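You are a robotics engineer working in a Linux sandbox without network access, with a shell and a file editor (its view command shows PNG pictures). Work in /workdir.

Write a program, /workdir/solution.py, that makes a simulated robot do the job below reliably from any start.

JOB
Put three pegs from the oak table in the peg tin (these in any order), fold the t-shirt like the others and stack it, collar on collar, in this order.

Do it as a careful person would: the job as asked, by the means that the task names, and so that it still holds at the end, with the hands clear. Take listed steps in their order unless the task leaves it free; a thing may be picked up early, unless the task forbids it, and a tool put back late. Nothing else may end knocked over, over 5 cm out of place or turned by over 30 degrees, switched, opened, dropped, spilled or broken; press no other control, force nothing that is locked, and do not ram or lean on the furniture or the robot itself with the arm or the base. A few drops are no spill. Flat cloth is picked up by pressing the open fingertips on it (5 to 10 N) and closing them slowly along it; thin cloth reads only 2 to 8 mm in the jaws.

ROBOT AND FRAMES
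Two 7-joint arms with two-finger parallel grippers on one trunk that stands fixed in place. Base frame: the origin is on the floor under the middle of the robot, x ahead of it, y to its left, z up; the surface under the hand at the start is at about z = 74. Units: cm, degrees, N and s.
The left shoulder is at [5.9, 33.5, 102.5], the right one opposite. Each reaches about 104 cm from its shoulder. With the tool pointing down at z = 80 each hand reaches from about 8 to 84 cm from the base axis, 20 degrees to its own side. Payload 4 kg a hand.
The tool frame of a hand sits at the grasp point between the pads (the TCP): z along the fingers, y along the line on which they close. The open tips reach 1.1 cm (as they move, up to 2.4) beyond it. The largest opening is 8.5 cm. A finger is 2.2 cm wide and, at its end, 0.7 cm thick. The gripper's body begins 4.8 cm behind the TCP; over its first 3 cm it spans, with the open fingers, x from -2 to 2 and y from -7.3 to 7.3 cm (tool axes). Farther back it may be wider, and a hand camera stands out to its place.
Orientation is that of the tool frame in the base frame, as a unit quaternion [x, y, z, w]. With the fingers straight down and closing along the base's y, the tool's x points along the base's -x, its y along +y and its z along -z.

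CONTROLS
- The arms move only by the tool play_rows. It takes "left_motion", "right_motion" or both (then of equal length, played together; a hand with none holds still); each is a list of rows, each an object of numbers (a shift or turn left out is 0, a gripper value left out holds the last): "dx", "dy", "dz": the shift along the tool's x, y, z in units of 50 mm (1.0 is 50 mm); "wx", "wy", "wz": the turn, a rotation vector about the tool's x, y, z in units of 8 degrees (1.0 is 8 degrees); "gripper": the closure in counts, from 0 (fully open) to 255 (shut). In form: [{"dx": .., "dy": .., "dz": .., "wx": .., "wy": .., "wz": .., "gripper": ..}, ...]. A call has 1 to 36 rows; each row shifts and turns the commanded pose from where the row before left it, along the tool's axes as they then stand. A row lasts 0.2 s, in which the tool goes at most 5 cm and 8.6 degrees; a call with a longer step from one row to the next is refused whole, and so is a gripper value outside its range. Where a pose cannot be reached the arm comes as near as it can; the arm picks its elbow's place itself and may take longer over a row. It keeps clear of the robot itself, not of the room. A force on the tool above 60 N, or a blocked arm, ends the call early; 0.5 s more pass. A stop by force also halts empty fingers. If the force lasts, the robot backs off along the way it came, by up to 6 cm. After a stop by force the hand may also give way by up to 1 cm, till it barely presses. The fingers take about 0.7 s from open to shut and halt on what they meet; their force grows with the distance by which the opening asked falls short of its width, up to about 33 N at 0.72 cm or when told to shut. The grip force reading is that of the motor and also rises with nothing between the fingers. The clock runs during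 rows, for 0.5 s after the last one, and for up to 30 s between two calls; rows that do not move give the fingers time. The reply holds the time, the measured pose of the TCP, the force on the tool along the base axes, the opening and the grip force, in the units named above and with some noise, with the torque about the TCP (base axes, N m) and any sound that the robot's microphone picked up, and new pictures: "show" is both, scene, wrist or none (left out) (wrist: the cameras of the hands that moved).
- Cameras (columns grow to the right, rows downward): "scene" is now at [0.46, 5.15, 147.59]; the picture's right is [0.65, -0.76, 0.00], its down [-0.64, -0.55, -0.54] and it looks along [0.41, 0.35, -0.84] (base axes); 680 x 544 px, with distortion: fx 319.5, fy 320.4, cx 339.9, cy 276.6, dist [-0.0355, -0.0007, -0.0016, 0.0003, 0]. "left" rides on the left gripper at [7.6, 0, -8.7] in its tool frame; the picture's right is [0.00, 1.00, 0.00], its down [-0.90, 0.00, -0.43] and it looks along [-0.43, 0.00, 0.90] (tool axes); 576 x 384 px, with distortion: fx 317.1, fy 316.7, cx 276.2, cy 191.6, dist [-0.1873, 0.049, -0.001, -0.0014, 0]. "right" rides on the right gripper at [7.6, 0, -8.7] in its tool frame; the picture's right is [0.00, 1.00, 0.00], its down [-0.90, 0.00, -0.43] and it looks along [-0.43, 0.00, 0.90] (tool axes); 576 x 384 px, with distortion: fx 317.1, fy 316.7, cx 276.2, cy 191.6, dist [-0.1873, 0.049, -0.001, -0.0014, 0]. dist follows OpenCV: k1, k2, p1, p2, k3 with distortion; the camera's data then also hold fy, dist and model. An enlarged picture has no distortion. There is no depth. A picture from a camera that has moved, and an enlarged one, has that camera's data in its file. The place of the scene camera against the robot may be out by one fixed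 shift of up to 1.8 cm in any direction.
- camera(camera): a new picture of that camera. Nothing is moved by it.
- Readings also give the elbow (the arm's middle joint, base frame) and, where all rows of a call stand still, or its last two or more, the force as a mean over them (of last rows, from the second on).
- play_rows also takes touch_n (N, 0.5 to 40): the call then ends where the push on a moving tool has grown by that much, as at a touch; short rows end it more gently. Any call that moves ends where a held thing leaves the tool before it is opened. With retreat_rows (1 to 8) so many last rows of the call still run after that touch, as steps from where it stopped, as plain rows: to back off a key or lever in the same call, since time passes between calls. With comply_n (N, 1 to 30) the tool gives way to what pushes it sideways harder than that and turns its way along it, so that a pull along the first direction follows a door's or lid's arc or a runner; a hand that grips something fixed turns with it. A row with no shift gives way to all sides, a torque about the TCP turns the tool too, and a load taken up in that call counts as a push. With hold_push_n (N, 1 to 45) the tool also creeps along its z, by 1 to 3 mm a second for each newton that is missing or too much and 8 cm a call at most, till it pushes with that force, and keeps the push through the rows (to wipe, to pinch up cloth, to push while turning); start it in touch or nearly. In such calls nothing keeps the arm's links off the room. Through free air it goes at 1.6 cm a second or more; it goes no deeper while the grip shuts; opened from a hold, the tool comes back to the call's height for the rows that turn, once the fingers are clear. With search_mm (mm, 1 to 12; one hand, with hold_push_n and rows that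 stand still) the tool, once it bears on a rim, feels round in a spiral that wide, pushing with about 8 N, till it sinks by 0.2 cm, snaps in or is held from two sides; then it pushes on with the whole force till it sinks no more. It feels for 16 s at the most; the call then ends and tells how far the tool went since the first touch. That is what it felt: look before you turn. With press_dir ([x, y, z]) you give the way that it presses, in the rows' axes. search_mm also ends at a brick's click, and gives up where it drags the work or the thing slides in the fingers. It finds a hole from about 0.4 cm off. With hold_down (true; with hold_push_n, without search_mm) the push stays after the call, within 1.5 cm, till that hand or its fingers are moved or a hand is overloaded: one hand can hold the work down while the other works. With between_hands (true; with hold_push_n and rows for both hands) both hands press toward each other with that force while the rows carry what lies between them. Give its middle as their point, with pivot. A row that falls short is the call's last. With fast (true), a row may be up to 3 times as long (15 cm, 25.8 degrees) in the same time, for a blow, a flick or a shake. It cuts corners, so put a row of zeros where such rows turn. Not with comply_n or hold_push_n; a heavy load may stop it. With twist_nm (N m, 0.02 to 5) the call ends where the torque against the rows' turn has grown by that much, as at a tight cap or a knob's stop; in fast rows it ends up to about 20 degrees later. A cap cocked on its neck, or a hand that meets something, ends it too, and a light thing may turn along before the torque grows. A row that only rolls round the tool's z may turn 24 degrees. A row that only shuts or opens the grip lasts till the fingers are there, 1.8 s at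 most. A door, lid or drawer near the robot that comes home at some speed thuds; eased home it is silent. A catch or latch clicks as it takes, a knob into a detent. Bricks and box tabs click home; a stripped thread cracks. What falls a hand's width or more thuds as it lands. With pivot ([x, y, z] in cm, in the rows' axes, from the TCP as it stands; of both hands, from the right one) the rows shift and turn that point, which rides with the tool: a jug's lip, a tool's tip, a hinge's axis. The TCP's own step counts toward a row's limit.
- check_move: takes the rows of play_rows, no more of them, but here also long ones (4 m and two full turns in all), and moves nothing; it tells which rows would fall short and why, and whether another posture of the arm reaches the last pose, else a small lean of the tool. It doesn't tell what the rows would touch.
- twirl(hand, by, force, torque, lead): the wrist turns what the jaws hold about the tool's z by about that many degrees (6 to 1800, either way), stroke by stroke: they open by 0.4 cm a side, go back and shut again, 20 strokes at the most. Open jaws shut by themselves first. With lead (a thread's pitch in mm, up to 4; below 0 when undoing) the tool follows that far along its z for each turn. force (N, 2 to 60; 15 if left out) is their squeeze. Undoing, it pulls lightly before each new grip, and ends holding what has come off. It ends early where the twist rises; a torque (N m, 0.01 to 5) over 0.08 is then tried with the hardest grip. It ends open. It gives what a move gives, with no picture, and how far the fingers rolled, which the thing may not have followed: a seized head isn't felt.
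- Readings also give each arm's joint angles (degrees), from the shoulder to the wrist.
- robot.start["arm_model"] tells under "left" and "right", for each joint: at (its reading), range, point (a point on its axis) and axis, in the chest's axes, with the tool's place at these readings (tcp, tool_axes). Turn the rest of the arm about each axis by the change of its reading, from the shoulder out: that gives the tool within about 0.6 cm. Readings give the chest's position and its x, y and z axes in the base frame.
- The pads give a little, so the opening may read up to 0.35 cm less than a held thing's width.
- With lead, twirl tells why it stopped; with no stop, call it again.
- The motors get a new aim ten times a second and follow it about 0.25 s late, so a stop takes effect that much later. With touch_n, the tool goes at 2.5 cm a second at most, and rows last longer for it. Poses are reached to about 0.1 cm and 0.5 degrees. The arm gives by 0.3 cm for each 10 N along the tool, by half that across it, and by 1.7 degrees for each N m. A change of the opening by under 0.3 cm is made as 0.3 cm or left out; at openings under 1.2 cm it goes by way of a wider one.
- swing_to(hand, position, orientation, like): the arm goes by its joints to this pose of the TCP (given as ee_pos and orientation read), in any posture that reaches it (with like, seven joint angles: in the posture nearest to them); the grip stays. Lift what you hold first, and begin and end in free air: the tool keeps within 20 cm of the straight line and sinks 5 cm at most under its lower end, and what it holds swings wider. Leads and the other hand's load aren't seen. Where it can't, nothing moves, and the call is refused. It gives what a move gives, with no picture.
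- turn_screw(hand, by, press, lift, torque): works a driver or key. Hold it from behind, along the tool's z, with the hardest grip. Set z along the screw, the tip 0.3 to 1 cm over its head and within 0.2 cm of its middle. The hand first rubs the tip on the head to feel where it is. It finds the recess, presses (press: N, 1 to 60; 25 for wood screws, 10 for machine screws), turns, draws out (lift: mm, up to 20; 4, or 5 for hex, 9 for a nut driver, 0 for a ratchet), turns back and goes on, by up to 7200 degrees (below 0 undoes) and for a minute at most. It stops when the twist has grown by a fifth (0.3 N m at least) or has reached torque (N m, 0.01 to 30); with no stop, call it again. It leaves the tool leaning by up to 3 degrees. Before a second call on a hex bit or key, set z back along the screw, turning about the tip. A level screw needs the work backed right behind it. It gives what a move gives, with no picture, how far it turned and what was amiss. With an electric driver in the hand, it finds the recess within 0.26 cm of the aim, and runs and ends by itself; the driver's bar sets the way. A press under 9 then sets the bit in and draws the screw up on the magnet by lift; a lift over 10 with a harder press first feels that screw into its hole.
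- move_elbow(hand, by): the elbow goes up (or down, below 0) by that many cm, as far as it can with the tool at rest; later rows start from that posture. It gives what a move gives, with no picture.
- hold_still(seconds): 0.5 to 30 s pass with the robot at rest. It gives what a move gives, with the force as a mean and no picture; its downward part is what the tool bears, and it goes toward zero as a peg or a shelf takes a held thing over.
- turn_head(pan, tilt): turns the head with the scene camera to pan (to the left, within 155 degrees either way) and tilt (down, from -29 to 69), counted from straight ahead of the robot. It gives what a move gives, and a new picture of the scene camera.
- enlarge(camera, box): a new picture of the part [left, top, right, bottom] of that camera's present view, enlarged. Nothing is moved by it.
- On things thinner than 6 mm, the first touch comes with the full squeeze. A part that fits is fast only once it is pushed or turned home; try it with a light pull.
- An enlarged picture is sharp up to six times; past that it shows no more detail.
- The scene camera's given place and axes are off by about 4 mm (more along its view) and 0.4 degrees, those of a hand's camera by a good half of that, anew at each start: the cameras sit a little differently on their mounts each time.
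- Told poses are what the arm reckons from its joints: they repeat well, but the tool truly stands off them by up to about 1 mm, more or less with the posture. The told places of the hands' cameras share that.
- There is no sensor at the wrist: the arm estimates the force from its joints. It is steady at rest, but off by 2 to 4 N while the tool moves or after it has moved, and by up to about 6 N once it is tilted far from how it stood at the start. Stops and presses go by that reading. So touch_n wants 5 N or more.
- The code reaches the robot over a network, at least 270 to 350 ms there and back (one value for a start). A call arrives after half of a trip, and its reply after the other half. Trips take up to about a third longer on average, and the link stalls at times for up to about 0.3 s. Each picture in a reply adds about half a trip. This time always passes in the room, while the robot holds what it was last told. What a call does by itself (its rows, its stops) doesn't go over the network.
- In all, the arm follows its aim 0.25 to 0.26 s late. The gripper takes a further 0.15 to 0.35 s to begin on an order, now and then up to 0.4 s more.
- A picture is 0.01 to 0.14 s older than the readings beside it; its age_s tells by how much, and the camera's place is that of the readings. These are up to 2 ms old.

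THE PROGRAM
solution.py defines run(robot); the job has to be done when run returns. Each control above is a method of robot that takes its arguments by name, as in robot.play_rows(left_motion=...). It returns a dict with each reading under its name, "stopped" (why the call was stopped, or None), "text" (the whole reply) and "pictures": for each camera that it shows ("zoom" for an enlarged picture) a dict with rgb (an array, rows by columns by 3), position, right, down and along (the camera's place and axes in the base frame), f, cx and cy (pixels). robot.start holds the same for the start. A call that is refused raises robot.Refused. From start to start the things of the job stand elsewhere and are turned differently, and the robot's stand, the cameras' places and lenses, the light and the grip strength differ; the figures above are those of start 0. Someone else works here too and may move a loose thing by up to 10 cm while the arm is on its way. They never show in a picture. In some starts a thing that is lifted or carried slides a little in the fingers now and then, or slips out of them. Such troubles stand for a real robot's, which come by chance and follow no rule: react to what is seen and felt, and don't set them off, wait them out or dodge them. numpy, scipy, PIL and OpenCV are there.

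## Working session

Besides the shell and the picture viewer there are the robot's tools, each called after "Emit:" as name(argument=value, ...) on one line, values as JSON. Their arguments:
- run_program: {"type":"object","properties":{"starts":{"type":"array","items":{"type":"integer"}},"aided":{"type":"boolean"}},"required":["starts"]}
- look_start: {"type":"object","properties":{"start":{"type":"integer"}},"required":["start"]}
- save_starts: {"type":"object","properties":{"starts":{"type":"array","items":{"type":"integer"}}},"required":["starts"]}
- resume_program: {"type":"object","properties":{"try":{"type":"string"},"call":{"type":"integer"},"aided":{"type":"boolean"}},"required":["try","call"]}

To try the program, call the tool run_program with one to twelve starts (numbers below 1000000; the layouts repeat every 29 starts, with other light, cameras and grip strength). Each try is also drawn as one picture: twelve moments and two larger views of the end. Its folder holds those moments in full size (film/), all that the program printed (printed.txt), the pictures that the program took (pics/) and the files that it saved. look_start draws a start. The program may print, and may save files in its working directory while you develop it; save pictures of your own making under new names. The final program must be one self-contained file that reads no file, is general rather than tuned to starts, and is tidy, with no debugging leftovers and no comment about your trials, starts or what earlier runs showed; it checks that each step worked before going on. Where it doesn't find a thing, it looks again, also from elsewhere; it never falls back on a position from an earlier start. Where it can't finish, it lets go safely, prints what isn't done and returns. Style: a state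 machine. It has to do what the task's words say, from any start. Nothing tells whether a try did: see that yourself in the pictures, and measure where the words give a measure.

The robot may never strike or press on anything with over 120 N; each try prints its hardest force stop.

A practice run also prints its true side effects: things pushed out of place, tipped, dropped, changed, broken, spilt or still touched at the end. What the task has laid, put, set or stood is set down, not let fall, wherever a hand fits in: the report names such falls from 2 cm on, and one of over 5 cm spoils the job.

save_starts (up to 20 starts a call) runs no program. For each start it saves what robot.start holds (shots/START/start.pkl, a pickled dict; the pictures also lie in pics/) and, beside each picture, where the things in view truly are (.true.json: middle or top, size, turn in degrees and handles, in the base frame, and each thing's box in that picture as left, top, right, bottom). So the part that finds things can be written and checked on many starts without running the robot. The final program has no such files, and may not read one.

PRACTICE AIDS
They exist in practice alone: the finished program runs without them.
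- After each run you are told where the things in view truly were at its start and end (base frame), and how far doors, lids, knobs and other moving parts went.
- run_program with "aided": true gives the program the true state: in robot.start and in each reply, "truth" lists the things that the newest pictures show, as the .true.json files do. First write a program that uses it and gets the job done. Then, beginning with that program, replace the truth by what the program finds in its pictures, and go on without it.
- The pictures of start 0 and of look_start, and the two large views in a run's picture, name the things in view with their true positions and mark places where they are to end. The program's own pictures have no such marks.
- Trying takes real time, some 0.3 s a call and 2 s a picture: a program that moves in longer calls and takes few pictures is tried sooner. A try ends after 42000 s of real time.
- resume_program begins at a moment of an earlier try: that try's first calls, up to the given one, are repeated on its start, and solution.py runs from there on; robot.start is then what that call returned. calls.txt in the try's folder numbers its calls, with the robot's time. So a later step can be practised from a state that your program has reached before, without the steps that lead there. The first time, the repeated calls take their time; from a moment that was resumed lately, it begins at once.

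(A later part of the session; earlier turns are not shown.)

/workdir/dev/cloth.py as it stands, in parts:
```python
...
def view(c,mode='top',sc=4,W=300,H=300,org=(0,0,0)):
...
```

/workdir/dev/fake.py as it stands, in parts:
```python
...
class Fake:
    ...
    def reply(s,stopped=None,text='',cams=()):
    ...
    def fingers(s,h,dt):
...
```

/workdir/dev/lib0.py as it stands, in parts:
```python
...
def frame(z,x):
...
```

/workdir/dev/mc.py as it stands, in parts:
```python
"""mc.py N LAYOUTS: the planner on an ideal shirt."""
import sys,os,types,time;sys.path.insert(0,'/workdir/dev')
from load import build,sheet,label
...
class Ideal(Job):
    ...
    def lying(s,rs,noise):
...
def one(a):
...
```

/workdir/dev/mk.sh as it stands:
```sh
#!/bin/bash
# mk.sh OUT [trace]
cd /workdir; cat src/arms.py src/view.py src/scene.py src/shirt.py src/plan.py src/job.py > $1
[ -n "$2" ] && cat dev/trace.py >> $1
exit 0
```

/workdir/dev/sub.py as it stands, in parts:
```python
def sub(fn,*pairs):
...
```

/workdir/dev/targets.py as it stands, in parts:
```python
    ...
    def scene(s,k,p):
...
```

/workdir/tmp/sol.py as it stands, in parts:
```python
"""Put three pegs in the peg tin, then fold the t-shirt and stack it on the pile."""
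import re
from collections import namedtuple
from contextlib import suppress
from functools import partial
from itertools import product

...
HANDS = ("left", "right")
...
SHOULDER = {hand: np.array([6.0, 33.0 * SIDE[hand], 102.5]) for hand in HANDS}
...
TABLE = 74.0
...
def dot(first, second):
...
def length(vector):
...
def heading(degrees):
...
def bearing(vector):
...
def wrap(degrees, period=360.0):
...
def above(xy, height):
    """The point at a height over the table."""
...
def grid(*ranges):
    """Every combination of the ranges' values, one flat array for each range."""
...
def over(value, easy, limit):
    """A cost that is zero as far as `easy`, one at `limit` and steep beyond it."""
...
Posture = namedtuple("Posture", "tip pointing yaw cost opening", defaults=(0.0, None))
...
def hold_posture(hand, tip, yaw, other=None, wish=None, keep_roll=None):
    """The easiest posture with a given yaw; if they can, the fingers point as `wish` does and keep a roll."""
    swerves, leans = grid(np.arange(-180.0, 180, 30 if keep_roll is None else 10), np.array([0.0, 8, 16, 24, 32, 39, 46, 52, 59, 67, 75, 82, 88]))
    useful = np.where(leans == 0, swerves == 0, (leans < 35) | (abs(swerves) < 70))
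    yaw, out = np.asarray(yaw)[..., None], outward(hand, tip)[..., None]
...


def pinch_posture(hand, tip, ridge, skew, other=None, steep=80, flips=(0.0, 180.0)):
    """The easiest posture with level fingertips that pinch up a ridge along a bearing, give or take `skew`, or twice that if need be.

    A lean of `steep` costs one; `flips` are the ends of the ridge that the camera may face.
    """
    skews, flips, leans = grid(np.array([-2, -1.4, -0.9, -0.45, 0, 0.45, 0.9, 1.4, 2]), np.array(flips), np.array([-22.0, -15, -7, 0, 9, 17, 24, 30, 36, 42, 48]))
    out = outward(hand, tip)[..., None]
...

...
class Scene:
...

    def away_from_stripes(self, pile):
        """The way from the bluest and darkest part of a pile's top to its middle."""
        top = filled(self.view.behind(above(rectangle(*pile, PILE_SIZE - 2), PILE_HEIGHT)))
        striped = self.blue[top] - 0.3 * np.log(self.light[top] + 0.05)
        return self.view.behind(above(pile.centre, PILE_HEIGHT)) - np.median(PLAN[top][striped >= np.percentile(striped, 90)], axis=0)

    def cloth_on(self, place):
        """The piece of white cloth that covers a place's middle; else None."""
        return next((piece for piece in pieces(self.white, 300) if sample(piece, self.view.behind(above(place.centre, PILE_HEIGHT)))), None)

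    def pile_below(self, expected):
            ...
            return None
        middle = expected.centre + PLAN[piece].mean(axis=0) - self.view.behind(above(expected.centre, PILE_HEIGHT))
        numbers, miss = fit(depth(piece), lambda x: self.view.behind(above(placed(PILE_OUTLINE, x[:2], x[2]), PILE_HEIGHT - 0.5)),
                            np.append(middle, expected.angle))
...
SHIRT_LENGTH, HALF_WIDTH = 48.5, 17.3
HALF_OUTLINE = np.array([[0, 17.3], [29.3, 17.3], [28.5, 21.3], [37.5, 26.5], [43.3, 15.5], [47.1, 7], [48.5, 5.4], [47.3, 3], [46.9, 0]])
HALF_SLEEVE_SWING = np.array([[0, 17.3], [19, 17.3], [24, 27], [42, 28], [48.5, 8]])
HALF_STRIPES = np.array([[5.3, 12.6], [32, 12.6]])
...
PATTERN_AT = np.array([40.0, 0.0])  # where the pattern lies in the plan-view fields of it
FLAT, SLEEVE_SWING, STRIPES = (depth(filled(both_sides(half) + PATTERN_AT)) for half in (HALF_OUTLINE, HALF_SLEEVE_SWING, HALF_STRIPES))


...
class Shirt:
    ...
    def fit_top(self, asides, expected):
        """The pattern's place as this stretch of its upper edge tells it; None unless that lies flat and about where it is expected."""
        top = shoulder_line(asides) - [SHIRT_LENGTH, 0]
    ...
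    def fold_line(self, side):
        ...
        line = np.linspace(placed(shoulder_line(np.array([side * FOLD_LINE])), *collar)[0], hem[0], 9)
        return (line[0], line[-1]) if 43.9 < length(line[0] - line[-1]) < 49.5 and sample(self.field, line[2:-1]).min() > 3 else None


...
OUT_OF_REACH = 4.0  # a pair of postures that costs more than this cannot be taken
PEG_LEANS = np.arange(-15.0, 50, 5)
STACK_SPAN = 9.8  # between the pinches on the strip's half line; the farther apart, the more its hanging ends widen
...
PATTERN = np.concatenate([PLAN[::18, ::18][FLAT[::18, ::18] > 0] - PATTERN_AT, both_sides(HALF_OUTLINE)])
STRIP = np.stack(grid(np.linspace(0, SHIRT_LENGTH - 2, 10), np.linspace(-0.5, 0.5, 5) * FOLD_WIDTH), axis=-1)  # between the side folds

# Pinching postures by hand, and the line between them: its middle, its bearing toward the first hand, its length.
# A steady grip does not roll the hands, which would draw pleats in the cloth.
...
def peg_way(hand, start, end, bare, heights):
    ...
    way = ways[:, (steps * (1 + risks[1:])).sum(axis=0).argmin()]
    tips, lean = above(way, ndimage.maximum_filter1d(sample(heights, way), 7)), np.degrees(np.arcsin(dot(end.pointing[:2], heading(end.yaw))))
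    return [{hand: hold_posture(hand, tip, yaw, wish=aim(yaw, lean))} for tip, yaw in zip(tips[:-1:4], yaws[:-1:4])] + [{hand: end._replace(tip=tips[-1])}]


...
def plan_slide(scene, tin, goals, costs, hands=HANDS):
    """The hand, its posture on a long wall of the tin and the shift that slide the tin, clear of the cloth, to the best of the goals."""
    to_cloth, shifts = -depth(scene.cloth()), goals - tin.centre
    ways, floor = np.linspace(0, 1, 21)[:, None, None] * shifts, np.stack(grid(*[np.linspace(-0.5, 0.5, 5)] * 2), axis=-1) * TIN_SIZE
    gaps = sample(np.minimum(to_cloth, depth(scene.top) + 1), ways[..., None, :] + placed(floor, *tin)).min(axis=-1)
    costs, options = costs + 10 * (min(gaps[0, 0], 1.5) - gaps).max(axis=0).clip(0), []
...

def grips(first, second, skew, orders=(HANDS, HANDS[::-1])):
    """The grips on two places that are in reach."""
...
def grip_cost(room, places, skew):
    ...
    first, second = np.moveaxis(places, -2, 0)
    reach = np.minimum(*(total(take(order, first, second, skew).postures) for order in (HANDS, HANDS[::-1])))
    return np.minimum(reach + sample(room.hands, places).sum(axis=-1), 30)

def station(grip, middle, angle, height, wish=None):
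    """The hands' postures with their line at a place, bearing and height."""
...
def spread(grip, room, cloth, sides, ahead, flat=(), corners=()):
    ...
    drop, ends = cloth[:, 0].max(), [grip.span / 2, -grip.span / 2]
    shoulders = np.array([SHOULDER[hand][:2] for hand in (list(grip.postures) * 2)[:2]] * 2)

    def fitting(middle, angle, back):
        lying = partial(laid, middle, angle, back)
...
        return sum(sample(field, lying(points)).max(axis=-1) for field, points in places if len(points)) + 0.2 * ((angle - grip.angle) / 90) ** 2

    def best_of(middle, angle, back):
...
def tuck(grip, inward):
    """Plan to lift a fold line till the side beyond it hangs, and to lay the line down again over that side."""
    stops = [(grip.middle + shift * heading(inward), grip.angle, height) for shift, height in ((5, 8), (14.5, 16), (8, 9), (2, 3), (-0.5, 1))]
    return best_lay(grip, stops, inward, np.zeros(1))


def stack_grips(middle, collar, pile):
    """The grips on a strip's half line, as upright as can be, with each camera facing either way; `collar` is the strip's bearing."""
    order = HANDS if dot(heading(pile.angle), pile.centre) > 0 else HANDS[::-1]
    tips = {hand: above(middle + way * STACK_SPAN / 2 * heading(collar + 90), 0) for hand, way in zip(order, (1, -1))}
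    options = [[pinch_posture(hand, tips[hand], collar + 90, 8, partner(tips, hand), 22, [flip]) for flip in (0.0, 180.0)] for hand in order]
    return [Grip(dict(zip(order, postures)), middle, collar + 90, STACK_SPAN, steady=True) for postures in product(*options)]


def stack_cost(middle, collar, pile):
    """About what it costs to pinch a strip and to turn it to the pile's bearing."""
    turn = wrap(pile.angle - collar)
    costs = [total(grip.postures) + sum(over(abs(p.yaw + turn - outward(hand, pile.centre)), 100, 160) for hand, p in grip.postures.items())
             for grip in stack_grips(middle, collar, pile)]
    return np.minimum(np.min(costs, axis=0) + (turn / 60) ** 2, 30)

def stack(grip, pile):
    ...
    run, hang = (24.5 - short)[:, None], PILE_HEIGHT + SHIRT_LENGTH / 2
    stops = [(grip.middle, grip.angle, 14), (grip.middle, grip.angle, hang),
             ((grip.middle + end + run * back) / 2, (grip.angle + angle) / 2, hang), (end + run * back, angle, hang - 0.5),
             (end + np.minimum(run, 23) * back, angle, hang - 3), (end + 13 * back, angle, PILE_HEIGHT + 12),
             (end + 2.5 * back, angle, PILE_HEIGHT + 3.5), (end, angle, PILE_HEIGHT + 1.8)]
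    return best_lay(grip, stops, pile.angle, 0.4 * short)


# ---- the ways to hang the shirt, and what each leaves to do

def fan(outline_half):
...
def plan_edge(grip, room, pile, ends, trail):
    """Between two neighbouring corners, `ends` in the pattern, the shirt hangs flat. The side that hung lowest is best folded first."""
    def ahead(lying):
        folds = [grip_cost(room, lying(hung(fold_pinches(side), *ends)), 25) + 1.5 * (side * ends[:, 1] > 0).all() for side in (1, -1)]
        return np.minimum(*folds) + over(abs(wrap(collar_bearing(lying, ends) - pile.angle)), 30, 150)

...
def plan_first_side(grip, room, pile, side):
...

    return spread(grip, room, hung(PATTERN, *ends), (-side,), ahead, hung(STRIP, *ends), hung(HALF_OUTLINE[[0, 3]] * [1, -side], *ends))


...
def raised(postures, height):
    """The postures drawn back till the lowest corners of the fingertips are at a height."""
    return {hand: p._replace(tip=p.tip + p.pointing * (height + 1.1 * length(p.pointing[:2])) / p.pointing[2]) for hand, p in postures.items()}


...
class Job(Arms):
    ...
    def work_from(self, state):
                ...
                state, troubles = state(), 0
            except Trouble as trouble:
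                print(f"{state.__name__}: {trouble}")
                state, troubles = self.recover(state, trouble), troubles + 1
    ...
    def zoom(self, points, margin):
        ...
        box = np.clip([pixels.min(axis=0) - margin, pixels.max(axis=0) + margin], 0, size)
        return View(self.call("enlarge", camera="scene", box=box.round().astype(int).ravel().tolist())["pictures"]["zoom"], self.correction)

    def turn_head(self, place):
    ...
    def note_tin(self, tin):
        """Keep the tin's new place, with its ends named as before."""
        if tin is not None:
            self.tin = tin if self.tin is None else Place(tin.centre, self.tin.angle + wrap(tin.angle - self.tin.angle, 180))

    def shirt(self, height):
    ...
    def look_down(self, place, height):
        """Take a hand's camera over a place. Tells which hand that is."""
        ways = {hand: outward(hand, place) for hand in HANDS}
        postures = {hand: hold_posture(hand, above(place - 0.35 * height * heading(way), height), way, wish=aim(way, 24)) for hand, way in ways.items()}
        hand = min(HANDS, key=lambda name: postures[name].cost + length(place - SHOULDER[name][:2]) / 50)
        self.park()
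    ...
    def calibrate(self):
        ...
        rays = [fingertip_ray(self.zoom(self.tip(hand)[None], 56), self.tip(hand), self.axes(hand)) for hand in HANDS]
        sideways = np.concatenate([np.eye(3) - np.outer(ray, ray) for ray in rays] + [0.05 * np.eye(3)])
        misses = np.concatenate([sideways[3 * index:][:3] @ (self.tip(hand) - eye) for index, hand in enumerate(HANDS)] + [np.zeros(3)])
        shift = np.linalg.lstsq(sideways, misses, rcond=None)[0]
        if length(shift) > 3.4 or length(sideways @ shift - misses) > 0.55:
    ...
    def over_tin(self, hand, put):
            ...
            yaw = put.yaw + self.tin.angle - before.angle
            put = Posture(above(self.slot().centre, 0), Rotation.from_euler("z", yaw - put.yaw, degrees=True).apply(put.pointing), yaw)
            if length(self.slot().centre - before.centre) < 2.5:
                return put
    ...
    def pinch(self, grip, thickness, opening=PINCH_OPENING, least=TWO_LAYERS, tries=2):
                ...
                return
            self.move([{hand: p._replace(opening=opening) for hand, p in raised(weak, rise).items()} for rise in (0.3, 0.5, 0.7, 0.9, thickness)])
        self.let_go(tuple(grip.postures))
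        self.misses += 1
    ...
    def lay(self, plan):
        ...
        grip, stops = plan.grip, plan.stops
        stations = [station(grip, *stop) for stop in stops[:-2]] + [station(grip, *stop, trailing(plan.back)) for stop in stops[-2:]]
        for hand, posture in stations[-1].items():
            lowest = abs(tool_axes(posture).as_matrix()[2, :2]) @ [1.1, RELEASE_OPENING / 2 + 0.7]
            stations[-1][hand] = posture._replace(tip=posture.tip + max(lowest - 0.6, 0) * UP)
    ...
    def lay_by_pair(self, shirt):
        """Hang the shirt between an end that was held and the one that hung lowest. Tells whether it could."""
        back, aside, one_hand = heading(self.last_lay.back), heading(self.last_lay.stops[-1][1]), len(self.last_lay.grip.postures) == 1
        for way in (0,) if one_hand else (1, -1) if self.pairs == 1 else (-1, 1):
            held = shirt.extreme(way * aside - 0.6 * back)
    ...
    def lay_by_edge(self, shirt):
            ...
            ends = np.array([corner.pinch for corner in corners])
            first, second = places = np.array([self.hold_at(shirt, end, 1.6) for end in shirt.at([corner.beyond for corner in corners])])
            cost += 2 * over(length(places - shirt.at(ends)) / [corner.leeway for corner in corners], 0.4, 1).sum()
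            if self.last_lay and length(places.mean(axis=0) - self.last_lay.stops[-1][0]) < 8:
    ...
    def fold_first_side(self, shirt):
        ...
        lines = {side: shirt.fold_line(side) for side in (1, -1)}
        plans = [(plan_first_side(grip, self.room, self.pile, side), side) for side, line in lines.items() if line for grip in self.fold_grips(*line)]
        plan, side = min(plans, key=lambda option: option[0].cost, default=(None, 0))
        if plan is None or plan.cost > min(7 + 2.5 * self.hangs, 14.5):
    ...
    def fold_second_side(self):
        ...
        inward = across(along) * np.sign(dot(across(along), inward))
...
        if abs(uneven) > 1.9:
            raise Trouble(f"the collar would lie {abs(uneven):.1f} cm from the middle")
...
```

```bash
cd /workdir && cp src/*.py old9/; for f in src/*.py; do awk -v f=$f 'length>120 && length<=132 {print f":"NR": "$0}' $f; done | sed 's/^src.//'
```

```text
arms.py:146:     return Posture(tip, pointing, np.take_along_axis(np.broadcast_to(yaws, costs.shape), pick, -1)[..., 0], costs.min(axis=-1))
arms.py:161:     costs += 0.3 * length(pointings - aim(out, 18)) ** 2 if wish is None else length(pointings - wish[..., None, :]) ** 2
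arms.py:229:         """Rows that take the hands from station to station in step with each other, and how many it takes to each station."""
arms.py:308:                 self.move([{hand: hold_posture(hand, tips[hand], now.yaw, partner(tips, hand)) for hand, now in away.items()}], 1.5)
job.py:86:             self.tin = tin if self.tin is None else Place(tin.centre, self.tin.angle + wrap(tin.angle - self.tin.angle, 180))
job.py:90:         pile, piece = depth(self.scene.covered(self.pile, PILE_SIZE + 2, PILE_HEIGHT)) > -1, self.scene.cloth_on(self.pile)
job.py:126:         unclear = [peg.centre for peg in self.visible_pegs()] + [self.scene.view.behind(self.tip(hand)) for hand in HANDS]
job.py:200:         heights = np.maximum(np.interp(depth(heap), [-7, -3, 3], [5.5, 9, 16]), 8.5 * (depth(cloth | self.scene.tin_mask) > -8))
job.py:214:         """The posture over the peg's place in the tin, as the hand's camera finds it or, failing that twice, the head's."""
job.py:319:             self.call("play_rows", **{hand + "_motion": [{"dz": lack / ARM_STIFFNESS / 5}] for hand, lack in lacks.items()})
job.py:322:         """Close the fingertips slowly along the cloth, and rise as they grow longer. Rows that do not stir wait for the fingers."""
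job.py:325:         rises = shortfall(np.minimum(widths + 2.5 * step, opening)) - shortfall(np.minimum(widths + 1.5 * step, opening))
job.py:332:         out = [{hand: p._replace(tip=p.tip - back * p.pointing + rise * UP, opening=RELEASE_OPENING) for hand, p in last.items()}
job.py:386:         reachable = (grips(self.hold_at(shirt, end), shirt.centre, 45, [(hand,) for hand in HANDS]) for end in shirt.ends())
job.py:400:             options = grips(self.hold_at(shirt, held), self.hold_at(shirt, lowest), 45) if length(held - lowest) > 24 else []
job.py:471:         hem, shoulder = shirt.crossing((shoulder + hem) / 2 + (FOLD_WIDTH - CREEP - SECOND_CREASE + 0.5 * uneven) * inward, along)
job.py:472:         plan = cheapest_plan(tuck(grip._replace(span=grip.span + 1), bearing(-inward)) for grip in self.fold_grips(shoulder, hem))
job.py:493:         plan = cheapest_plan(stack(grip, self.target) for grip in stack_grips(sides.mean(axis=0), bearing(along), self.target))
job.py:535:             return state if 0 < self.misses < 3 or state not in (self.fold_second_side, self.fold_onto_pile) else self.unfold
plan.py:8: PINCH_OPENING, WIDE_OPENING, RELEASE_OPENING = 4.0, 7.0, 3.0  # a pinch draws half its opening of cloth up between the fingers
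plan.py:17: # What each place on the table costs: for cloth that must lie flat, for a corner that could snag, for other cloth, and for a hand.
plan.py:63:     return depth(top), *(-depth(filled(rectangle(*place, size))) for place, size in ((pile, PILE_SIZE + 2), (tin, TIN_SIZE)))
plan.py:126:     tips = {hand: above(middle + way * grip.span / 2 * heading(angle), height) for hand, way in zip(grip.postures, (1, -1))}
plan.py:138:     stops = [(middle + np.zeros((len(cost), 2)), angle + np.zeros(len(cost)), height) for middle, angle, height in stops]
plan.py:152:     """Places of the pattern as they hang from two of its places: down from their line, and along it toward the first."""
plan.py:160:     return middle[..., None, :] + points[:, :1] * heading(back)[..., None, :] + points[:, 1:] * heading(angle)[..., None, :]
plan.py:166:     `cloth`, `flat` and `corners` are hanging places of the room's kinds; `sides` are the sides of the hands' line on which
plan.py:174:         places = ((room.loose, cloth), (room.flat, flat), (room.corners, corners), (room.hands, list(product((-2, 4), ends))))
plan.py:179:         stops = [(grip.middle, grip.angle, 9), (0.55 * grip.middle + 0.45 * start, 0.6 * grip.angle + 0.4 * angle, 0.75 * drop),
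plan.py:180:                  (start, angle, drop + 3), ((start + middle) / 2, angle, drop / 2 + 1.5), (middle + 4 * heading(back), angle, 3.5),
plan.py:192:     return best_of(coarse.stops[-1][0] + 3 * np.stack([x, y], axis=-1), coarse.stops[-1][1] + 10 * turn, coarse.back + 10 * turn)
plan.py:206:     return [Grip(dict(zip(order, postures)), middle, collar + 90, STACK_SPAN, steady=True) for postures in product(*options)]
plan.py:223:              ((grip.middle + end + run * back) / 2, (grip.angle + angle) / 2, hang), (end + run * back, angle, hang - 0.5),
plan.py:269:     return spread(grip, room, hung(PATTERN, *ends), (trail,), ahead, hung(STRIP, *ends), hung(both_sides(HALF_OUTLINE[:1]), *ends))
plan.py:278:         return grip_cost(room, lying(hung(fold_pinches(-side), *ends)), 25) + stack_cost(half, collar_bearing(lying, ends), pile)
scene.py:7: PILE_SIZE, PILE_HEIGHT = np.array([23.0, 20.6]), 3.7  # the box that the pile's rounded edges seem to be, seen from the side
scene.py:20:     """The middle of the rectangle of the table's size that is paler than the room beyond each of its sides, as oak is."""
scene.py:28:         lines = ndimage.uniform_filter1d(way * steps / (1 + abs(steps)) * wood, cells[1 - axis], 1 - axis, mode="constant")
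scene.py:68:     rim = both_sides([[0.5, 0.1], [0.5, 0.2], [0.5, 0.3], *([along, 0.5] for along in np.linspace(0, 0.38, 6))]) * TIN_SIZE
scene.py:76:     """The pegs on the bare part of the table, the clearest first. A peg is a bar lighter than the wood on both sides."""
scene.py:86:     glow = np.float32((np.clip(shade - ground, -0.03, 0.4) + 0.6 * np.minimum(shade - ndimage.grey_opening(light, 4), 0.5)) * wood)
scene.py:141:         place, miss = fit_box(self.view, self.tin_mask, TIN_SIZE, TIN_HEIGHT, turned_guesses(self.view, self.tin_mask, TIN_HEIGHT))
scene.py:172:         numbers, miss = fit(depth(piece), lambda x: self.view.behind(above(placed(PILE_OUTLINE, x[:2], x[2]), PILE_HEIGHT - 0.5)),
shirt.py:39:         """Places, 3 cm apart, at which there are stripes, and the bearings across them. A stripe is both darker and bluer."""
shirt.py:46:         """The pattern's place that best explains the edge and the stripes, or None for a heap; and whether the front is up."""
shirt.py:54:             agrees = np.exp(-(sample(FLAT, on_edge) / 1.6) ** 2 - (wrap(sample(flat_inward, on_edge) + angle - inward) / 25) ** 2)
shirt.py:57:             scores = 2 * (agrees * np.where(abs(on_edge[..., 1]) > HALF_WIDTH + 2, 0.6, 1) - outside).sum(axis=-1) + 0.06 * front
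shirt.py:81:         return self.ring[ends[np.argsort(-out[ends] / [0.02 + (patch.std() if len(patch) > 8 else 1) for patch in patches])]]
shirt.py:107:         """The shoulder's end and the hem's end of a side's fold, if the cloth lies flat at both and beyond them; else None."""
shirt.py:109:         hem = np.array([self.crossing(point, along)[0] for point in self.at([[12, side * aside] for aside in (FOLD_LINE, 6, 13)])])
view.py:104:         return (self.position + (points - self.position) * (self.position[2] - TABLE) / (self.position - points)[..., 2:])[..., :2]
```

```bash
cd /workdir && export OMP_NUM_THREADS=1 OPENBLAS_NUM_THREADS=1; dev/mk.sh tmp/sol.py; cp tmp/sol.py tmp/sol_before.py; timeout 570 python3 dev/dry.py 3 22 > tmp/dry_before.txt 2>&1; cat tmp/dry_before.txt | cut -c1-250
```

```text
22 t 408 active 75 real 125 shift [ 1.3 -0.4 -0.5] pegs 3 x -10.0..11.1 y -11.1..13.8 z -0.4..4.0 neck [ 0.4 11.1  1.1] [(133.6, 'tin held [ 0.2 -5.1]'), (141.6, 'tin left at [43.1 48.8]'), (390.9, 'tin held [ 0.2 -5.1]'), (398.8, 'tin left at [49.8 
```

```bash
cd /workdir && export OMP_NUM_THREADS=1 OPENBLAS_NUM_THREADS=1; python3 dev/mc.py 1 0 5 10 23 | sort -n | sed 's/ [0-9]*s$//' > tmp/mc_before.txt; cat > tmp/tidy.py <<'E'
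import sys;sys.path.insert(0,'/workdir/dev')
from sub import sub
sub('src/arms.py',
('''"""Put three pegs in the peg tin, then fold the t-shirt and stack it on the pile."""''',
'''"""Put three pegs in the peg tin, then fold the t-shirt and stack it on the pile.

The heaped shirt is hung up and drawn out on the table till it lies flat, front up. Its sides are then folded under,
and the strip is hung by its middle and drawn over the pile, so that the collar comes to lie on top. The steps are the
states of `Job`, at the end of this file. Lengths are in cm, angles in degrees and forces in N, all in the base frame.
"""'''),
('''    return Posture(tip, pointing, np.take_along_axis(np.broadcast_to(yaws, costs.shape), pick, -1)[..., 0], costs.min(axis=-1))
''','''    yaw = np.take_along_axis(np.broadcast_to(yaws, costs.shape), pick, -1)[..., 0]
    return Posture(tip, pointing, yaw, costs.min(axis=-1))
'''),
('''30 if keep_roll is None else 10), np.array([0.0, 8, 16, 24, 32, 39, 46, 52, 59, 67, 75, 82, 88]))''',
'''30 if keep_roll is None else 10),
                          [0.0, 8, 16, 24, 32, 39, 46, 52, 59, 67, 75, 82, 88])'''),
('''    costs += 0.3 * length(pointings - aim(out, 18)) ** 2 if wish is None else length(pointings - wish[..., None, :]) ** 2
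''','''    if wish is None:
        costs += 0.3 * length(pointings - aim(out, 18)) ** 2
    else:
        costs += length(pointings - wish[..., None, :]) ** 2
'''),
('''    """The easiest posture with level fingertips that pinch up a ridge along a bearing, give or take `skew`, or twice that if need be.

    A lean of `steep` costs one; `flips` are the ends of the ridge that the camera may face.
''','''    """The easiest posture with level fingertips that pinch up a ridge along a bearing.

    The ridge may be off by `skew`, or by twice that if need be. A lean of `steep` costs one. `flips` are the ends of
    the ridge that the camera may face.
'''),
('''grid(np.array([-2, -1.4, -0.9, -0.45, 0, 0.45, 0.9, 1.4, 2]), np.array(flips), np.array([-22.0, -15, -7, 0, 9, 17, 24, 30, 36, 42, 48]))''',
'''grid([-2, -1.4, -0.9, -0.45, 0, 0.45, 0.9, 1.4, 2], flips,
                               [-22.0, -15, -7, 0, 9, 17, 24, 30, 36, 42, 48])'''),
('"""Rows that take the hands from station to station in step with each other, and how many it takes to each station."""',
 '"""Rows that take the hands from station to station in step, and how many of them lead to each station."""'),
('''partner(tips, hand)) for hand, now in away.items()}], 1.5)''','''partner(tips, hand))
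                            for hand, now in away.items()}], 1.5)'''))
sub('src/view.py',
('''        return (self.position + (points - self.position) * (self.position[2] - TABLE) / (self.position - points)[..., 2:])[..., :2]
''','''        rays = points - self.position
        return (self.position + rays * (self.position[2] - TABLE) / -rays[..., 2:])[..., :2]
'''))
sub('src/scene.py',
('''PILE_SIZE, PILE_HEIGHT = np.array([23.0, 20.6]), 3.7  # the box that the pile's rounded edges seem to be, seen from the side
PILE_OUTLINE = np.array([[-11.4, 3], [-11, 7], [-9, 9.8], [-6, 10], [-2, 10.2], [2, 10.3], [6, 10.5], [8, 10.5], [11.2, 7], [11.1, 0], [10.6, -7],
                         [8, -10.1], [6, -10.2], [2, -10.3], [-2, -10.2], [-6, -9.8], [-9, -9.3], [-11.3, -7], [-11.7, -3]])  # seen from above
''','''# The pile has rounded edges: the box that it seems to be from the side, and its outline from above.
PILE_SIZE, PILE_HEIGHT = np.array([23.0, 20.6]), 3.7
PILE_OUTLINE = np.array([[-11.4, 3], [-11, 7], [-9, 9.8], [-6, 10], [-2, 10.2], [2, 10.3], [6, 10.5], [8, 10.5],
                         [11.2, 7], [11.1, 0], [10.6, -7], [8, -10.1], [6, -10.2], [2, -10.3], [-2, -10.2],
                         [-6, -9.8], [-9, -9.3], [-11.3, -7], [-11.7, -3]])
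'''),
('"""The middle of the rectangle of the table\'s size that is paler than the room beyond each of its sides, as oak is."""',
 '"""The middle of the table-sized rectangle that is paler than the room beyond each of its sides, as oak is."""'),
('''        lines = ndimage.uniform_filter1d(way * steps / (1 + abs(steps)) * wood, cells[1 - axis], 1 - axis, mode="constant")
''','''        edges = way * steps / (1 + abs(steps)) * wood
        lines = ndimage.uniform_filter1d(edges, cells[1 - axis], 1 - axis, mode="constant")
'''),
('''    rim = both_sides([[0.5, 0.1], [0.5, 0.2], [0.5, 0.3], *([along, 0.5] for along in np.linspace(0, 0.38, 6))]) * TIN_SIZE
''','''    end, side = [[0.5, aside] for aside in (0.1, 0.2, 0.3)], [[along, 0.5] for along in np.linspace(0, 0.38, 6)]
    rim = both_sides(end + side) * TIN_SIZE
'''),
('"""The pegs on the bare part of the table, the clearest first. A peg is a bar lighter than the wood on both sides."""',
 '"""The pegs on the bare table, the clearest first. A peg is a bar lighter than the wood on both its sides."""'),
('''    glow = np.float32((np.clip(shade - ground, -0.03, 0.4) + 0.6 * np.minimum(shade - ndimage.grey_opening(light, 4), 0.5)) * wood)
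''','''    relief = np.minimum(shade - ndimage.grey_opening(light, 4), 0.5)
    glow = np.float32((np.clip(shade - ground, -0.03, 0.4) + 0.6 * relief) * wood)
'''),
('''        place, miss = fit_box(self.view, self.tin_mask, TIN_SIZE, TIN_HEIGHT, turned_guesses(self.view, self.tin_mask, TIN_HEIGHT))
''','''        guesses = turned_guesses(self.view, self.tin_mask, TIN_HEIGHT)
        place, miss = fit_box(self.view, self.tin_mask, TIN_SIZE, TIN_HEIGHT, guesses)
'''),
('''        return self.view.behind(above(pile.centre, PILE_HEIGHT)) - np.median(PLAN[top][striped >= np.percentile(striped, 90)], axis=0)
''','''        return self.on_pile(pile.centre) - np.median(PLAN[top][striped >= np.percentile(striped, 90)], axis=0)
'''),
('''        top = filled(self.view.behind(above(rectangle(*pile, PILE_SIZE - 2), PILE_HEIGHT)))
''','''        top = filled(self.on_pile(rectangle(*pile, PILE_SIZE - 2)))
'''),
('''    def away_from_stripes(self, pile):''','''    def on_pile(self, places, lower=0.0):
        """Where places on the pile's top are seen against the table."""
        return self.view.behind(above(places, PILE_HEIGHT - lower))

    def away_from_stripes(self, pile):'''),
('''sample(piece, self.view.behind(above(place.centre, PILE_HEIGHT)))), None)''','''sample(piece, self.on_pile(place.centre))), None)'''),
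('''self.view.behind(above(expected.centre, PILE_HEIGHT))
''','''self.on_pile(expected.centre)
'''),
('''lambda x: self.view.behind(above(placed(PILE_OUTLINE, x[:2], x[2]), PILE_HEIGHT - 0.5)),''','''lambda x: self.on_pile(placed(PILE_OUTLINE, x[:2], x[2]), 0.5),'''))
sub('src/shirt.py',
('''[43.3, 15.5], [47.1, 7], [48.5, 5.4], [47.3, 3], [46.9, 0]])''','''[43.3, 15.5], [47.1, 7],
                         [48.5, 5.4], [47.3, 3], [46.9, 0]])'''),
('''+ PATTERN_AT)) for half in (HALF_OUTLINE, HALF_SLEEVE_SWING, HALF_STRIPES))''','''+ PATTERN_AT))
                               for half in (HALF_OUTLINE, HALF_SLEEVE_SWING, HALF_STRIPES))'''),
('"""Places, 3 cm apart, at which there are stripes, and the bearings across them. A stripe is both darker and bluer."""',
 '"""Places, 3 cm apart, with stripes, and the bearings across them. A stripe is both darker and bluer."""'),
('"""The pattern\'s place that best explains the edge and the stripes, or None for a heap; and whether the front is up."""',
 '"""The pattern\'s place that best explains edge and stripes (None for a heap), and whether the front is up."""'),
('''            agrees = np.exp(-(sample(FLAT, on_edge) / 1.6) ** 2 - (wrap(sample(flat_inward, on_edge) + angle - inward) / 25) ** 2)
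''','''            askew = wrap(sample(flat_inward, on_edge) + angle - inward)
            agrees = np.exp(-(sample(FLAT, on_edge) / 1.6) ** 2 - (askew / 25) ** 2)
            weights = np.where(abs(on_edge[..., 1]) > HALF_WIDTH + 2, 0.6, 1)
'''),
('''(agrees * np.where(abs(on_edge[..., 1]) > HALF_WIDTH + 2, 0.6, 1) - outside)''','''(agrees * weights - outside)'''),
('''        return self.ring[ends[np.argsort(-out[ends] / [0.02 + (patch.std() if len(patch) > 8 else 1) for patch in patches])]]
''','''        roughness = [0.02 + (patch.std() if len(patch) > 8 else 1) for patch in patches]
        return self.ring[ends[np.argsort(-out[ends] / roughness)]]
'''),
('"""The pattern\'s place as this stretch of its upper edge tells it; None unless that lies flat and about where it is expected."""',
 '"""The pattern\'s place as a stretch of its upper edge tells it; None unless that lies flat and as expected."""'),
('"""The shoulder\'s end and the hem\'s end of a side\'s fold, if the cloth lies flat at both and beyond them; else None."""',
 '"""The shoulder\'s end and the hem\'s end of a side\'s fold; None unless the cloth lies flat along it."""'),
('''        hem = np.array([self.crossing(point, along)[0] for point in self.at([[12, side * aside] for aside in (FOLD_LINE, 6, 13)])])
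''','''        over_hem = self.at([[12, side * aside] for aside in (FOLD_LINE, 6, 13)])
        hem = np.array([self.crossing(point, along)[0] for point in over_hem])
'''),
('''        return (line[0], line[-1]) if 43.9 < length(line[0] - line[-1]) < 49.5 and sample(self.field, line[2:-1]).min() > 3 else None
''','''        flat = 43.9 < length(line[0] - line[-1]) < 49.5 and sample(self.field, line[2:-1]).min() > 3
        return (line[0], line[-1]) if flat else None
'''))
sub('src/plan.py',
('''PINCH_OPENING, WIDE_OPENING, RELEASE_OPENING = 4.0, 7.0, 3.0  # a pinch draws half its opening of cloth up between the fingers
''','''PINCH_OPENING, WIDE_OPENING, RELEASE_OPENING = 4.0, 7.0, 3.0  # a pinch draws up a ridge of half its opening
# Places all over the pattern, and all over the strip between its side folds.
'''),
(", axis=-1)  # between the side folds\n\n# Pinching",", axis=-1)\n\n# Pinching"),
("# What each place on the table costs: for cloth that must lie flat, for a corner that could snag, for other cloth, and for a hand.",
 "# What each place on the table costs: for cloth that must lie flat, a corner that could snag, other cloth, and a hand."),
('''    tips, lean = above(way, ndimage.maximum_filter1d(sample(heights, way), 7)), np.degrees(np.arcsin(dot(end.pointing[:2], heading(end.yaw))))
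    return [{hand: hold_posture(hand, tip, yaw, wish=aim(yaw, lean))} for tip, yaw in zip(tips[:-1:4], yaws[:-1:4])] + [{hand: end._replace(tip=tips[-1])}]
''','''    tips = above(way, ndimage.maximum_filter1d(sample(heights, way), 7))
    lean = np.degrees(np.arcsin(roll(end.pointing, end.yaw)))
    postures = [hold_posture(hand, tip, yaw, wish=aim(yaw, lean)) for tip, yaw in zip(tips[:-1:4], yaws[:-1:4])]
    return [{hand: posture} for posture in [*postures, end._replace(tip=tips[-1])]]
'''),
('''    return depth(top), *(-depth(filled(rectangle(*place, size))) for place, size in ((pile, PILE_SIZE + 2), (tin, TIN_SIZE)))
''','''    return depth(top), -depth(filled(rectangle(*pile, PILE_SIZE + 2))), -depth(filled(rectangle(*tin, TIN_SIZE)))
'''),
('"""The hand, its posture on a long wall of the tin and the shift that slide the tin, clear of the cloth, to the best of the goals."""',
 '"""The hand, its posture on a long wall and the shift that slide the tin, clear of the cloth, to the best goal."""'),
('''    ways, floor = np.linspace(0, 1, 21)[:, None, None] * shifts, np.stack(grid(*[np.linspace(-0.5, 0.5, 5)] * 2), axis=-1) * TIN_SIZE
''','''    ways = np.linspace(0, 1, 21)[:, None, None] * shifts
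    floor = np.stack(grid(*[np.linspace(-0.5, 0.5, 5)] * 2), axis=-1) * TIN_SIZE
'''),
('''    tips = {hand: above(middle + way * grip.span / 2 * heading(angle), height) for hand, way in zip(grip.postures, (1, -1))}
    return {hand: hold_posture(hand, tips[hand], p.yaw + angle - grip.angle, partner(tips, hand), wish, roll(p.pointing, p.yaw) if grip.steady else None)
            for hand, p in grip.postures.items()}
''','''    tips = line_ends(grip.postures, middle, angle, grip.span, height)
    return {hand: hold_posture(hand, tips[hand], p.yaw + angle - grip.angle, partner(tips, hand), wish,
                               roll(p.pointing, p.yaw) if grip.steady else None)
            for hand, p in grip.postures.items()}
'''),
('''def station(grip, middle''','''def line_ends(hands, middle, angle, span, height):
    return {hand: above(middle + way * span / 2 * heading(angle), height) for hand, way in zip(hands, (1, -1))}


def station(grip, middle'''),
('''    stops = [(middle + np.zeros((len(cost), 2)), angle + np.zeros(len(cost)), height) for middle, angle, height in stops]
    back = back + np.zeros(len(cost))
''','''    each = np.zeros(len(cost))
    stops, back = [(middle + each[:, None], angle + each, height) for middle, angle, height in stops], back + each
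'''),
('"""Places of the pattern as they hang from two of its places: down from their line, and along it toward the first."""',
 '"""Places of the pattern as they hang from two of them: down from their line, and along it toward the first."""'),
('''    return middle[..., None, :] + points[:, :1] * heading(back)[..., None, :] + points[:, 1:] * heading(angle)[..., None, :]
''','''    down, along = heading(back)[..., None, :], heading(angle)[..., None, :]
    return middle[..., None, :] + points[:, :1] * down + points[:, 1:] * along
'''),
('''    `cloth`, `flat` and `corners` are hanging places of the room's kinds; `sides` are the sides of the hands' line on which
    the cloth may trail; ahead(lying) is the cost of going on, where lying(places) tells where hanging places end.
''','''    `cloth`, `flat` and `corners` are hanging places of the room's kinds. `sides` are the sides of the hands' line on
    which the cloth may trail. ahead(lying) is the cost of going on, where lying(places) tells where hanging places end.
'''),
('''        lying = partial(laid, middle, angle, back)
        places = ((room.loose, cloth), (room.flat, flat), (room.corners, corners), (room.hands, list(product((-2, 4), ends))))
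        return sum(sample(field, lying(points)).max(axis=-1) for field, points in places if len(points)) + 0.2 * ((angle - grip.angle) / 90) ** 2
''','''        kinds = (room.loose, cloth), (room.flat, flat), (room.corners, corners), (room.hands, hands)
        costs = [sample(field, laid(middle, angle, back, points)).max(-1) for field, points in kinds if len(points)]
        return sum(costs) + 0.2 * ((angle - grip.angle) / 90) ** 2
'''),
('''    shoulders = np.array([SHOULDER[hand][:2] for hand in (list(grip.postures) * 2)[:2]] * 2)
''','''    shoulders = np.array([SHOULDER[hand][:2] for hand in (list(grip.postures) * 2)[:2]] * 2)
    hands = list(product((-2, 4), ends))
'''),
('''        stops = [(grip.middle, grip.angle, 9), (0.55 * grip.middle + 0.45 * start, 0.6 * grip.angle + 0.4 * angle, 0.75 * drop),
                 (start, angle, drop + 3), ((start + middle) / 2, angle, drop / 2 + 1.5), (middle + 4 * heading(back), angle, 3.5),
                 (middle, angle, 1.0)]
''','''        stops = [(grip.middle, grip.angle, 9),
                 (0.55 * grip.middle + 0.45 * start, 0.6 * grip.angle + 0.4 * angle, 0.75 * drop),
                 (start, angle, drop + 3),
                 ((start + middle) / 2, angle, drop / 2 + 1.5),
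                 (middle + 4 * heading(back), angle, 3.5),
                 (middle, angle, 1.0)]
'''),
('''    return best_of(coarse.stops[-1][0] + 3 * np.stack([x, y], axis=-1), coarse.stops[-1][1] + 10 * turn, coarse.back + 10 * turn)
''','''    middle, angle, _ = coarse.stops[-1]
    return best_of(middle + 3 * np.stack([x, y], axis=-1), angle + 10 * turn, coarse.back + 10 * turn)
'''),
('''    stops = [(grip.middle + shift * heading(inward), grip.angle, height) for shift, height in ((5, 8), (14.5, 16), (8, 9), (2, 3), (-0.5, 1))]
''','''    stops = [(grip.middle + shift * heading(inward), grip.angle, height)
             for shift, height in ((5, 8), (14.5, 16), (8, 9), (2, 3), (-0.5, 1))]
'''),
('"""The grips on a strip\'s half line, as upright as can be, with each camera facing either way; `collar` is the strip\'s bearing."""',
 '"""The upright grips on a strip\'s half line, with each camera facing either way; `collar` is the strip\'s bearing."""'),
('''    tips = {hand: above(middle + way * STACK_SPAN / 2 * heading(collar + 90), 0) for hand, way in zip(order, (1, -1))}
    options = [[pinch_posture(hand, tips[hand], collar + 90, 8, partner(tips, hand), 22, [flip]) for flip in (0.0, 180.0)] for hand in order]
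    return [Grip(dict(zip(order, postures)), middle, collar + 90, STACK_SPAN, steady=True) for postures in product(*options)]
''','''    angle = collar + 90
    tips = line_ends(order, middle, angle, STACK_SPAN, 0)
    options = [[pinch_posture(hand, tips[hand], angle, 8, partner(tips, hand), 22, [flip]) for flip in (0.0, 180.0)]
               for hand in order]
    return [Grip(dict(zip(order, postures)), middle, angle, STACK_SPAN, steady=True) for postures in product(*options)]
'''),
('''    turn = wrap(pile.angle - collar)
    costs = [total(grip.postures) + sum(over(abs(p.yaw + turn - outward(hand, pile.centre)), 100, 160) for hand, p in grip.postures.items())
             for grip in stack_grips(middle, collar, pile)]
''','''    turn, costs = wrap(pile.angle - collar), []
    for grip in stack_grips(middle, collar, pile):
        twists = [abs(p.yaw + turn - outward(hand, pile.centre)) for hand, p in grip.postures.items()]
        costs.append(total(grip.postures) + sum(over(twist, 100, 160) for twist in twists))
'''),
('''    stops = [(grip.middle, grip.angle, 14), (grip.middle, grip.angle, hang),
             ((grip.middle + end + run * back) / 2, (grip.angle + angle) / 2, hang), (end + run * back, angle, hang - 0.5),
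             (end + np.minimum(run, 23) * back, angle, hang - 3), (end + 13 * back, angle, PILE_HEIGHT + 12),
             (end + 2.5 * back, angle, PILE_HEIGHT + 3.5), (end, angle, PILE_HEIGHT + 1.8)]
''','''    stops = [(grip.middle, grip.angle, 14),
             (grip.middle, grip.angle, hang),
             ((grip.middle + end + run * back) / 2, (grip.angle + angle) / 2, hang),
             (end + run * back, angle, hang - 0.5),
             (end + np.minimum(run, 23) * back, angle, hang - 3),
             (end + 13 * back, angle, PILE_HEIGHT + 12),
             (end + 2.5 * back, angle, PILE_HEIGHT + 3.5),
             (end, angle, PILE_HEIGHT + 1.8)]
'''),
('''    """Between two neighbouring corners, `ends` in the pattern, the shirt hangs flat. The side that hung lowest is best folded first."""
''','''    """Between two neighbouring corners, `ends` in the pattern, the shirt hangs flat.

    The side that hung lowest comes to lie smoothest, and is best folded first.
    """
'''),
('''.all() for side in (1, -1)]
        return np.minimum(*folds)''','''.all()
                 for side in (1, -1)]
        return np.minimum(*folds)'''),
('''    return spread(grip, room, hung(PATTERN, *ends), (trail,), ahead, hung(STRIP, *ends), hung(both_sides(HALF_OUTLINE[:1]), *ends))
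''','''    hem_corners = both_sides(HALF_OUTLINE[:1])
    return spread(grip, room, hung(PATTERN, *ends), (trail,), ahead, hung(STRIP, *ends), hung(hem_corners, *ends))
'''),
('''        return grip_cost(room, lying(hung(fold_pinches(-side), *ends)), 25) + stack_cost(half, collar_bearing(lying, ends), pile)
''','''        second_fold = grip_cost(room, lying(hung(fold_pinches(-side), *ends)), 25)
        return second_fold + stack_cost(half, collar_bearing(lying, ends), pile)
'''),
('''    return spread(grip, room, hung(PATTERN, *ends), (-side,), ahead, hung(STRIP, *ends), hung(HALF_OUTLINE[[0, 3]] * [1, -side], *ends))
''','''    far_corners = HALF_OUTLINE[[0, 3]] * [1, -side]
    return spread(grip, room, hung(PATTERN, *ends), (-side,), ahead, hung(STRIP, *ends), hung(far_corners, *ends))
'''))
sub('src/job.py',
(''' / p.pointing[2]) for hand, p in postures.items()}''',''' / p.pointing[2])
            for hand, p in postures.items()}'''),
('''        return View(self.call("enlarge", camera="scene", box=box.round().astype(int).ravel().tolist())["pictures"]["zoom"], self.correction)
''','''        reply = self.call("enlarge", camera="scene", box=box.round().astype(int).ravel().tolist())
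        return View(reply["pictures"]["zoom"], self.correction)
'''),
('''        if tin is not None:
            self.tin = tin if self.tin is None else Place(tin.centre, self.tin.angle + wrap(tin.angle - self.tin.angle, 180))
''','''        if tin and self.tin:
            tin = tin._replace(angle=self.tin.angle + wrap(tin.angle - self.tin.angle, 180))
        self.tin = tin or self.tin
'''),
('''        pile, piece = depth(self.scene.covered(self.pile, PILE_SIZE + 2, PILE_HEIGHT)) > -1, self.scene.cloth_on(self.pile)
''','''        pile = depth(self.scene.covered(self.pile, PILE_SIZE + 2, PILE_HEIGHT)) > -1
        piece = self.scene.cloth_on(self.pile)
'''),
('''        ways = {hand: outward(hand, place) for hand in HANDS}
        postures = {hand: hold_posture(hand, above(place - 0.35 * height * heading(way), height), way, wish=aim(way, 24)) for hand, way in ways.items()}
''','''        postures = {}
        for hand in HANDS:
            way = outward(hand, place)
            tip = above(place - 0.35 * height * heading(way), height)
            postures[hand] = hold_posture(hand, tip, way, wish=aim(way, 24))
'''),
('''        unclear = [peg.centre for peg in self.visible_pegs()] + [self.scene.view.behind(self.tip(hand)) for hand in HANDS]
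''','''        unclear = [peg.centre for peg in self.visible_pegs()]
        unclear += [self.scene.view.behind(self.tip(hand)) for hand in HANDS]
'''),
('''        sideways = np.concatenate([np.eye(3) - np.outer(ray, ray) for ray in rays] + [0.05 * np.eye(3)])
        misses = np.concatenate([sideways[3 * index:][:3] @ (self.tip(hand) - eye) for index, hand in enumerate(HANDS)] + [np.zeros(3)])
''','''        off_rays = [np.eye(3) - np.outer(ray, ray) for ray in rays]
        sideways = np.concatenate(off_rays + [0.05 * np.eye(3)])
        misses = np.concatenate([off @ (self.tip(hand) - eye) for off, hand in zip(off_rays, HANDS)] + [np.zeros(3)])
'''),
('''        heights = np.maximum(np.interp(depth(heap), [-7, -3, 3], [5.5, 9, 16]), 8.5 * (depth(cloth | self.scene.tin_mask) > -8))
''','''        near_things = depth(cloth | self.scene.tin_mask) > -8
        heights = np.maximum(np.interp(depth(heap), [-7, -3, 3], [5.5, 9, 16]), 8.5 * near_things)
'''),
('"""The posture over the peg\'s place in the tin, as the hand\'s camera finds it or, failing that twice, the head\'s."""',
 '"""The posture over the peg\'s place in the tin, by the hand\'s camera or, failing that twice, the head\'s."""'),
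('''            put = Posture(above(self.slot().centre, 0), Rotation.from_euler("z", yaw - put.yaw, degrees=True).apply(put.pointing), yaw)
''','''            turn = Rotation.from_euler("z", yaw - put.yaw, degrees=True)
            put = Posture(above(self.slot().centre, 0), turn.apply(put.pointing), yaw)
'''),
('''raised(weak, rise).items()} for rise in (0.3, 0.5, 0.7, 0.9, thickness)])''','''raised(weak, rise).items()}
                       for rise in (0.3, 0.5, 0.7, 0.9, thickness)])'''),
('''            self.call("play_rows", **{hand + "_motion": [{"dz": lack / ARM_STIFFNESS / 5}] for hand, lack in lacks.items()})
''','''            rows = {hand + "_motion": [{"dz": lack / ARM_STIFFNESS / 5}] for hand, lack in lacks.items()}
            self.call("play_rows", **rows)
'''),
('''        """Close the fingertips slowly along the cloth, and rise as they grow longer. Rows that do not stir wait for the fingers."""
''','''        """Close the fingertips slowly along the cloth, and rise as they grow longer.

        Rows that do not stir the hand wait for the fingers.
        """
'''),
('''        rises = shortfall(np.minimum(widths + 2.5 * step, opening)) - shortfall(np.minimum(widths + 1.5 * step, opening))
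        rows = [{"gripper": closure(width), "dz": -rise / 5, "dx": stir * (-1) ** index} for index, (width, rise) in enumerate(zip(widths, rises))]
''','''        before, after = (shortfall(np.minimum(widths + lag * step, opening)) for lag in (2.5, 1.5))
        rows = [{"gripper": closure(width), "dz": -rise / 5, "dx": stir * (-1) ** index}
                for index, (width, rise) in enumerate(zip(widths, before - after))]
'''),
('''opening=RELEASE_OPENING) for hand, p in last.items()}
''','''opening=RELEASE_OPENING)
                for hand, p in last.items()}
'''),
('''        stations = [station(grip, *stop) for stop in stops[:-2]] + [station(grip, *stop, trailing(plan.back)) for stop in stops[-2:]]
''','''        stations = [station(grip, *stop) for stop in stops[:-2]]
        stations += [station(grip, *stop, trailing(plan.back)) for stop in stops[-2:]]
'''),
('''        reachable = (grips(self.hold_at(shirt, end), shirt.centre, 45, [(hand,) for hand in HANDS]) for end in shirt.ends())
''','''        reachable = (grips(self.hold_at(shirt, end), shirt.centre, 45, ONE_HAND) for end in shirt.ends())
'''),
("45, [(hand,) for hand in HANDS])\n        plan = cheapest_plan(plan_cone(grip, self.room) for grip in options)","45, ONE_HAND)\n        plan = cheapest_plan(plan_cone(grip, self.room) for grip in options)"),
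('''        back, aside, one_hand = heading(self.last_lay.back), heading(self.last_lay.stops[-1][1]), len(self.last_lay.grip.postures) == 1
''','''        back, aside = heading(self.last_lay.back), heading(self.last_lay.stops[-1][1])
        one_hand = len(self.last_lay.grip.postures) == 1
'''),
('''            options = grips(self.hold_at(shirt, held), self.hold_at(shirt, lowest), 45) if length(held - lowest) > 24 else []
''','''            if length(held - lowest) <= 24:
                continue
            options = grips(self.hold_at(shirt, held), self.hold_at(shirt, lowest), 45)
'''),
('''            first, second = places = np.array([self.hold_at(shirt, end, 1.6) for end in shirt.at([corner.beyond for corner in corners])])
''','''            beyond = shirt.at([corner.beyond for corner in corners])
            first, second = places = np.array([self.hold_at(shirt, end, 1.6) for end in beyond])
'''),
('''side), side) for side, line in lines.items() if line for grip in self.fold_grips(*line)]''','''side), side)
                 for side, line in lines.items() if line for grip in self.fold_grips(*line)]'''),
('''        uneven = dot(placed(NECK, *shirt.collar(self.second_side))[0] - shoulder, inward) + CREEP - FOLD_WIDTH / 2
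''','''        neck = placed(NECK, *shirt.collar(self.second_side))[0]
        uneven = dot(neck - shoulder, inward) + CREEP - FOLD_WIDTH / 2
'''),
('''        hem, shoulder = shirt.crossing((shoulder + hem) / 2 + (FOLD_WIDTH - CREEP - SECOND_CREASE + 0.5 * uneven) * inward, along)
        plan = cheapest_plan(tuck(grip._replace(span=grip.span + 1), bearing(-inward)) for grip in self.fold_grips(shoulder, hem))
''','''        width = FOLD_WIDTH - CREEP - SECOND_CREASE + 0.5 * uneven
        hem, shoulder = shirt.crossing((shoulder + hem) / 2 + width * inward, along)
        options = self.fold_grips(shoulder, hem)
        plan = cheapest_plan(tuck(grip._replace(span=grip.span + 1), bearing(-inward)) for grip in options)
'''),
('''        plan = cheapest_plan(stack(grip, self.target) for grip in stack_grips(sides.mean(axis=0), bearing(along), self.target))
''','''        options = stack_grips(sides.mean(axis=0), bearing(along), self.target)
        plan = cheapest_plan(stack(grip, self.target) for grip in options)
'''),
('''            return state if 0 < self.misses < 3 or state not in (self.fold_second_side, self.fold_onto_pile) else self.unfold
''','''            folding = state in (self.fold_second_side, self.fold_onto_pile)
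            return self.unfold if folding and not 0 < self.misses < 3 else state
'''),
('''            except Trouble as trouble:
                print(f"{state.__name__}: {trouble}")''','''            except (Trouble, ValueError, IndexError) as trouble:  # the last two come of a picture that makes no sense
                print(f"{state.__name__}: {trouble}")'''))
sub('src/plan.py',('''def grips(first, second, skew, orders=(HANDS, HANDS[::-1])):''','''def grips(first, second, skew, orders=BOTH_HANDS):'''),
("for order in (HANDS, HANDS[::-1])))","for order in BOTH_HANDS))"),
("PEG_LEANS = np.arange","ONE_HAND, BOTH_HANDS = [(hand,) for hand in HANDS], [HANDS, HANDS[::-1]]\nPEG_LEANS = np.arange"))
E
python3 tmp/tidy.py && dev/mk.sh tmp/sol.py && awk 'length>120 {print NR": "$0}' tmp/sol.py; python3 dev/mc.py 1 0 5 10 23 | sort -n | sed 's/ [0-9]*s$//' | diff - tmp/mc_before.txt && echo same
```

```text
same
```

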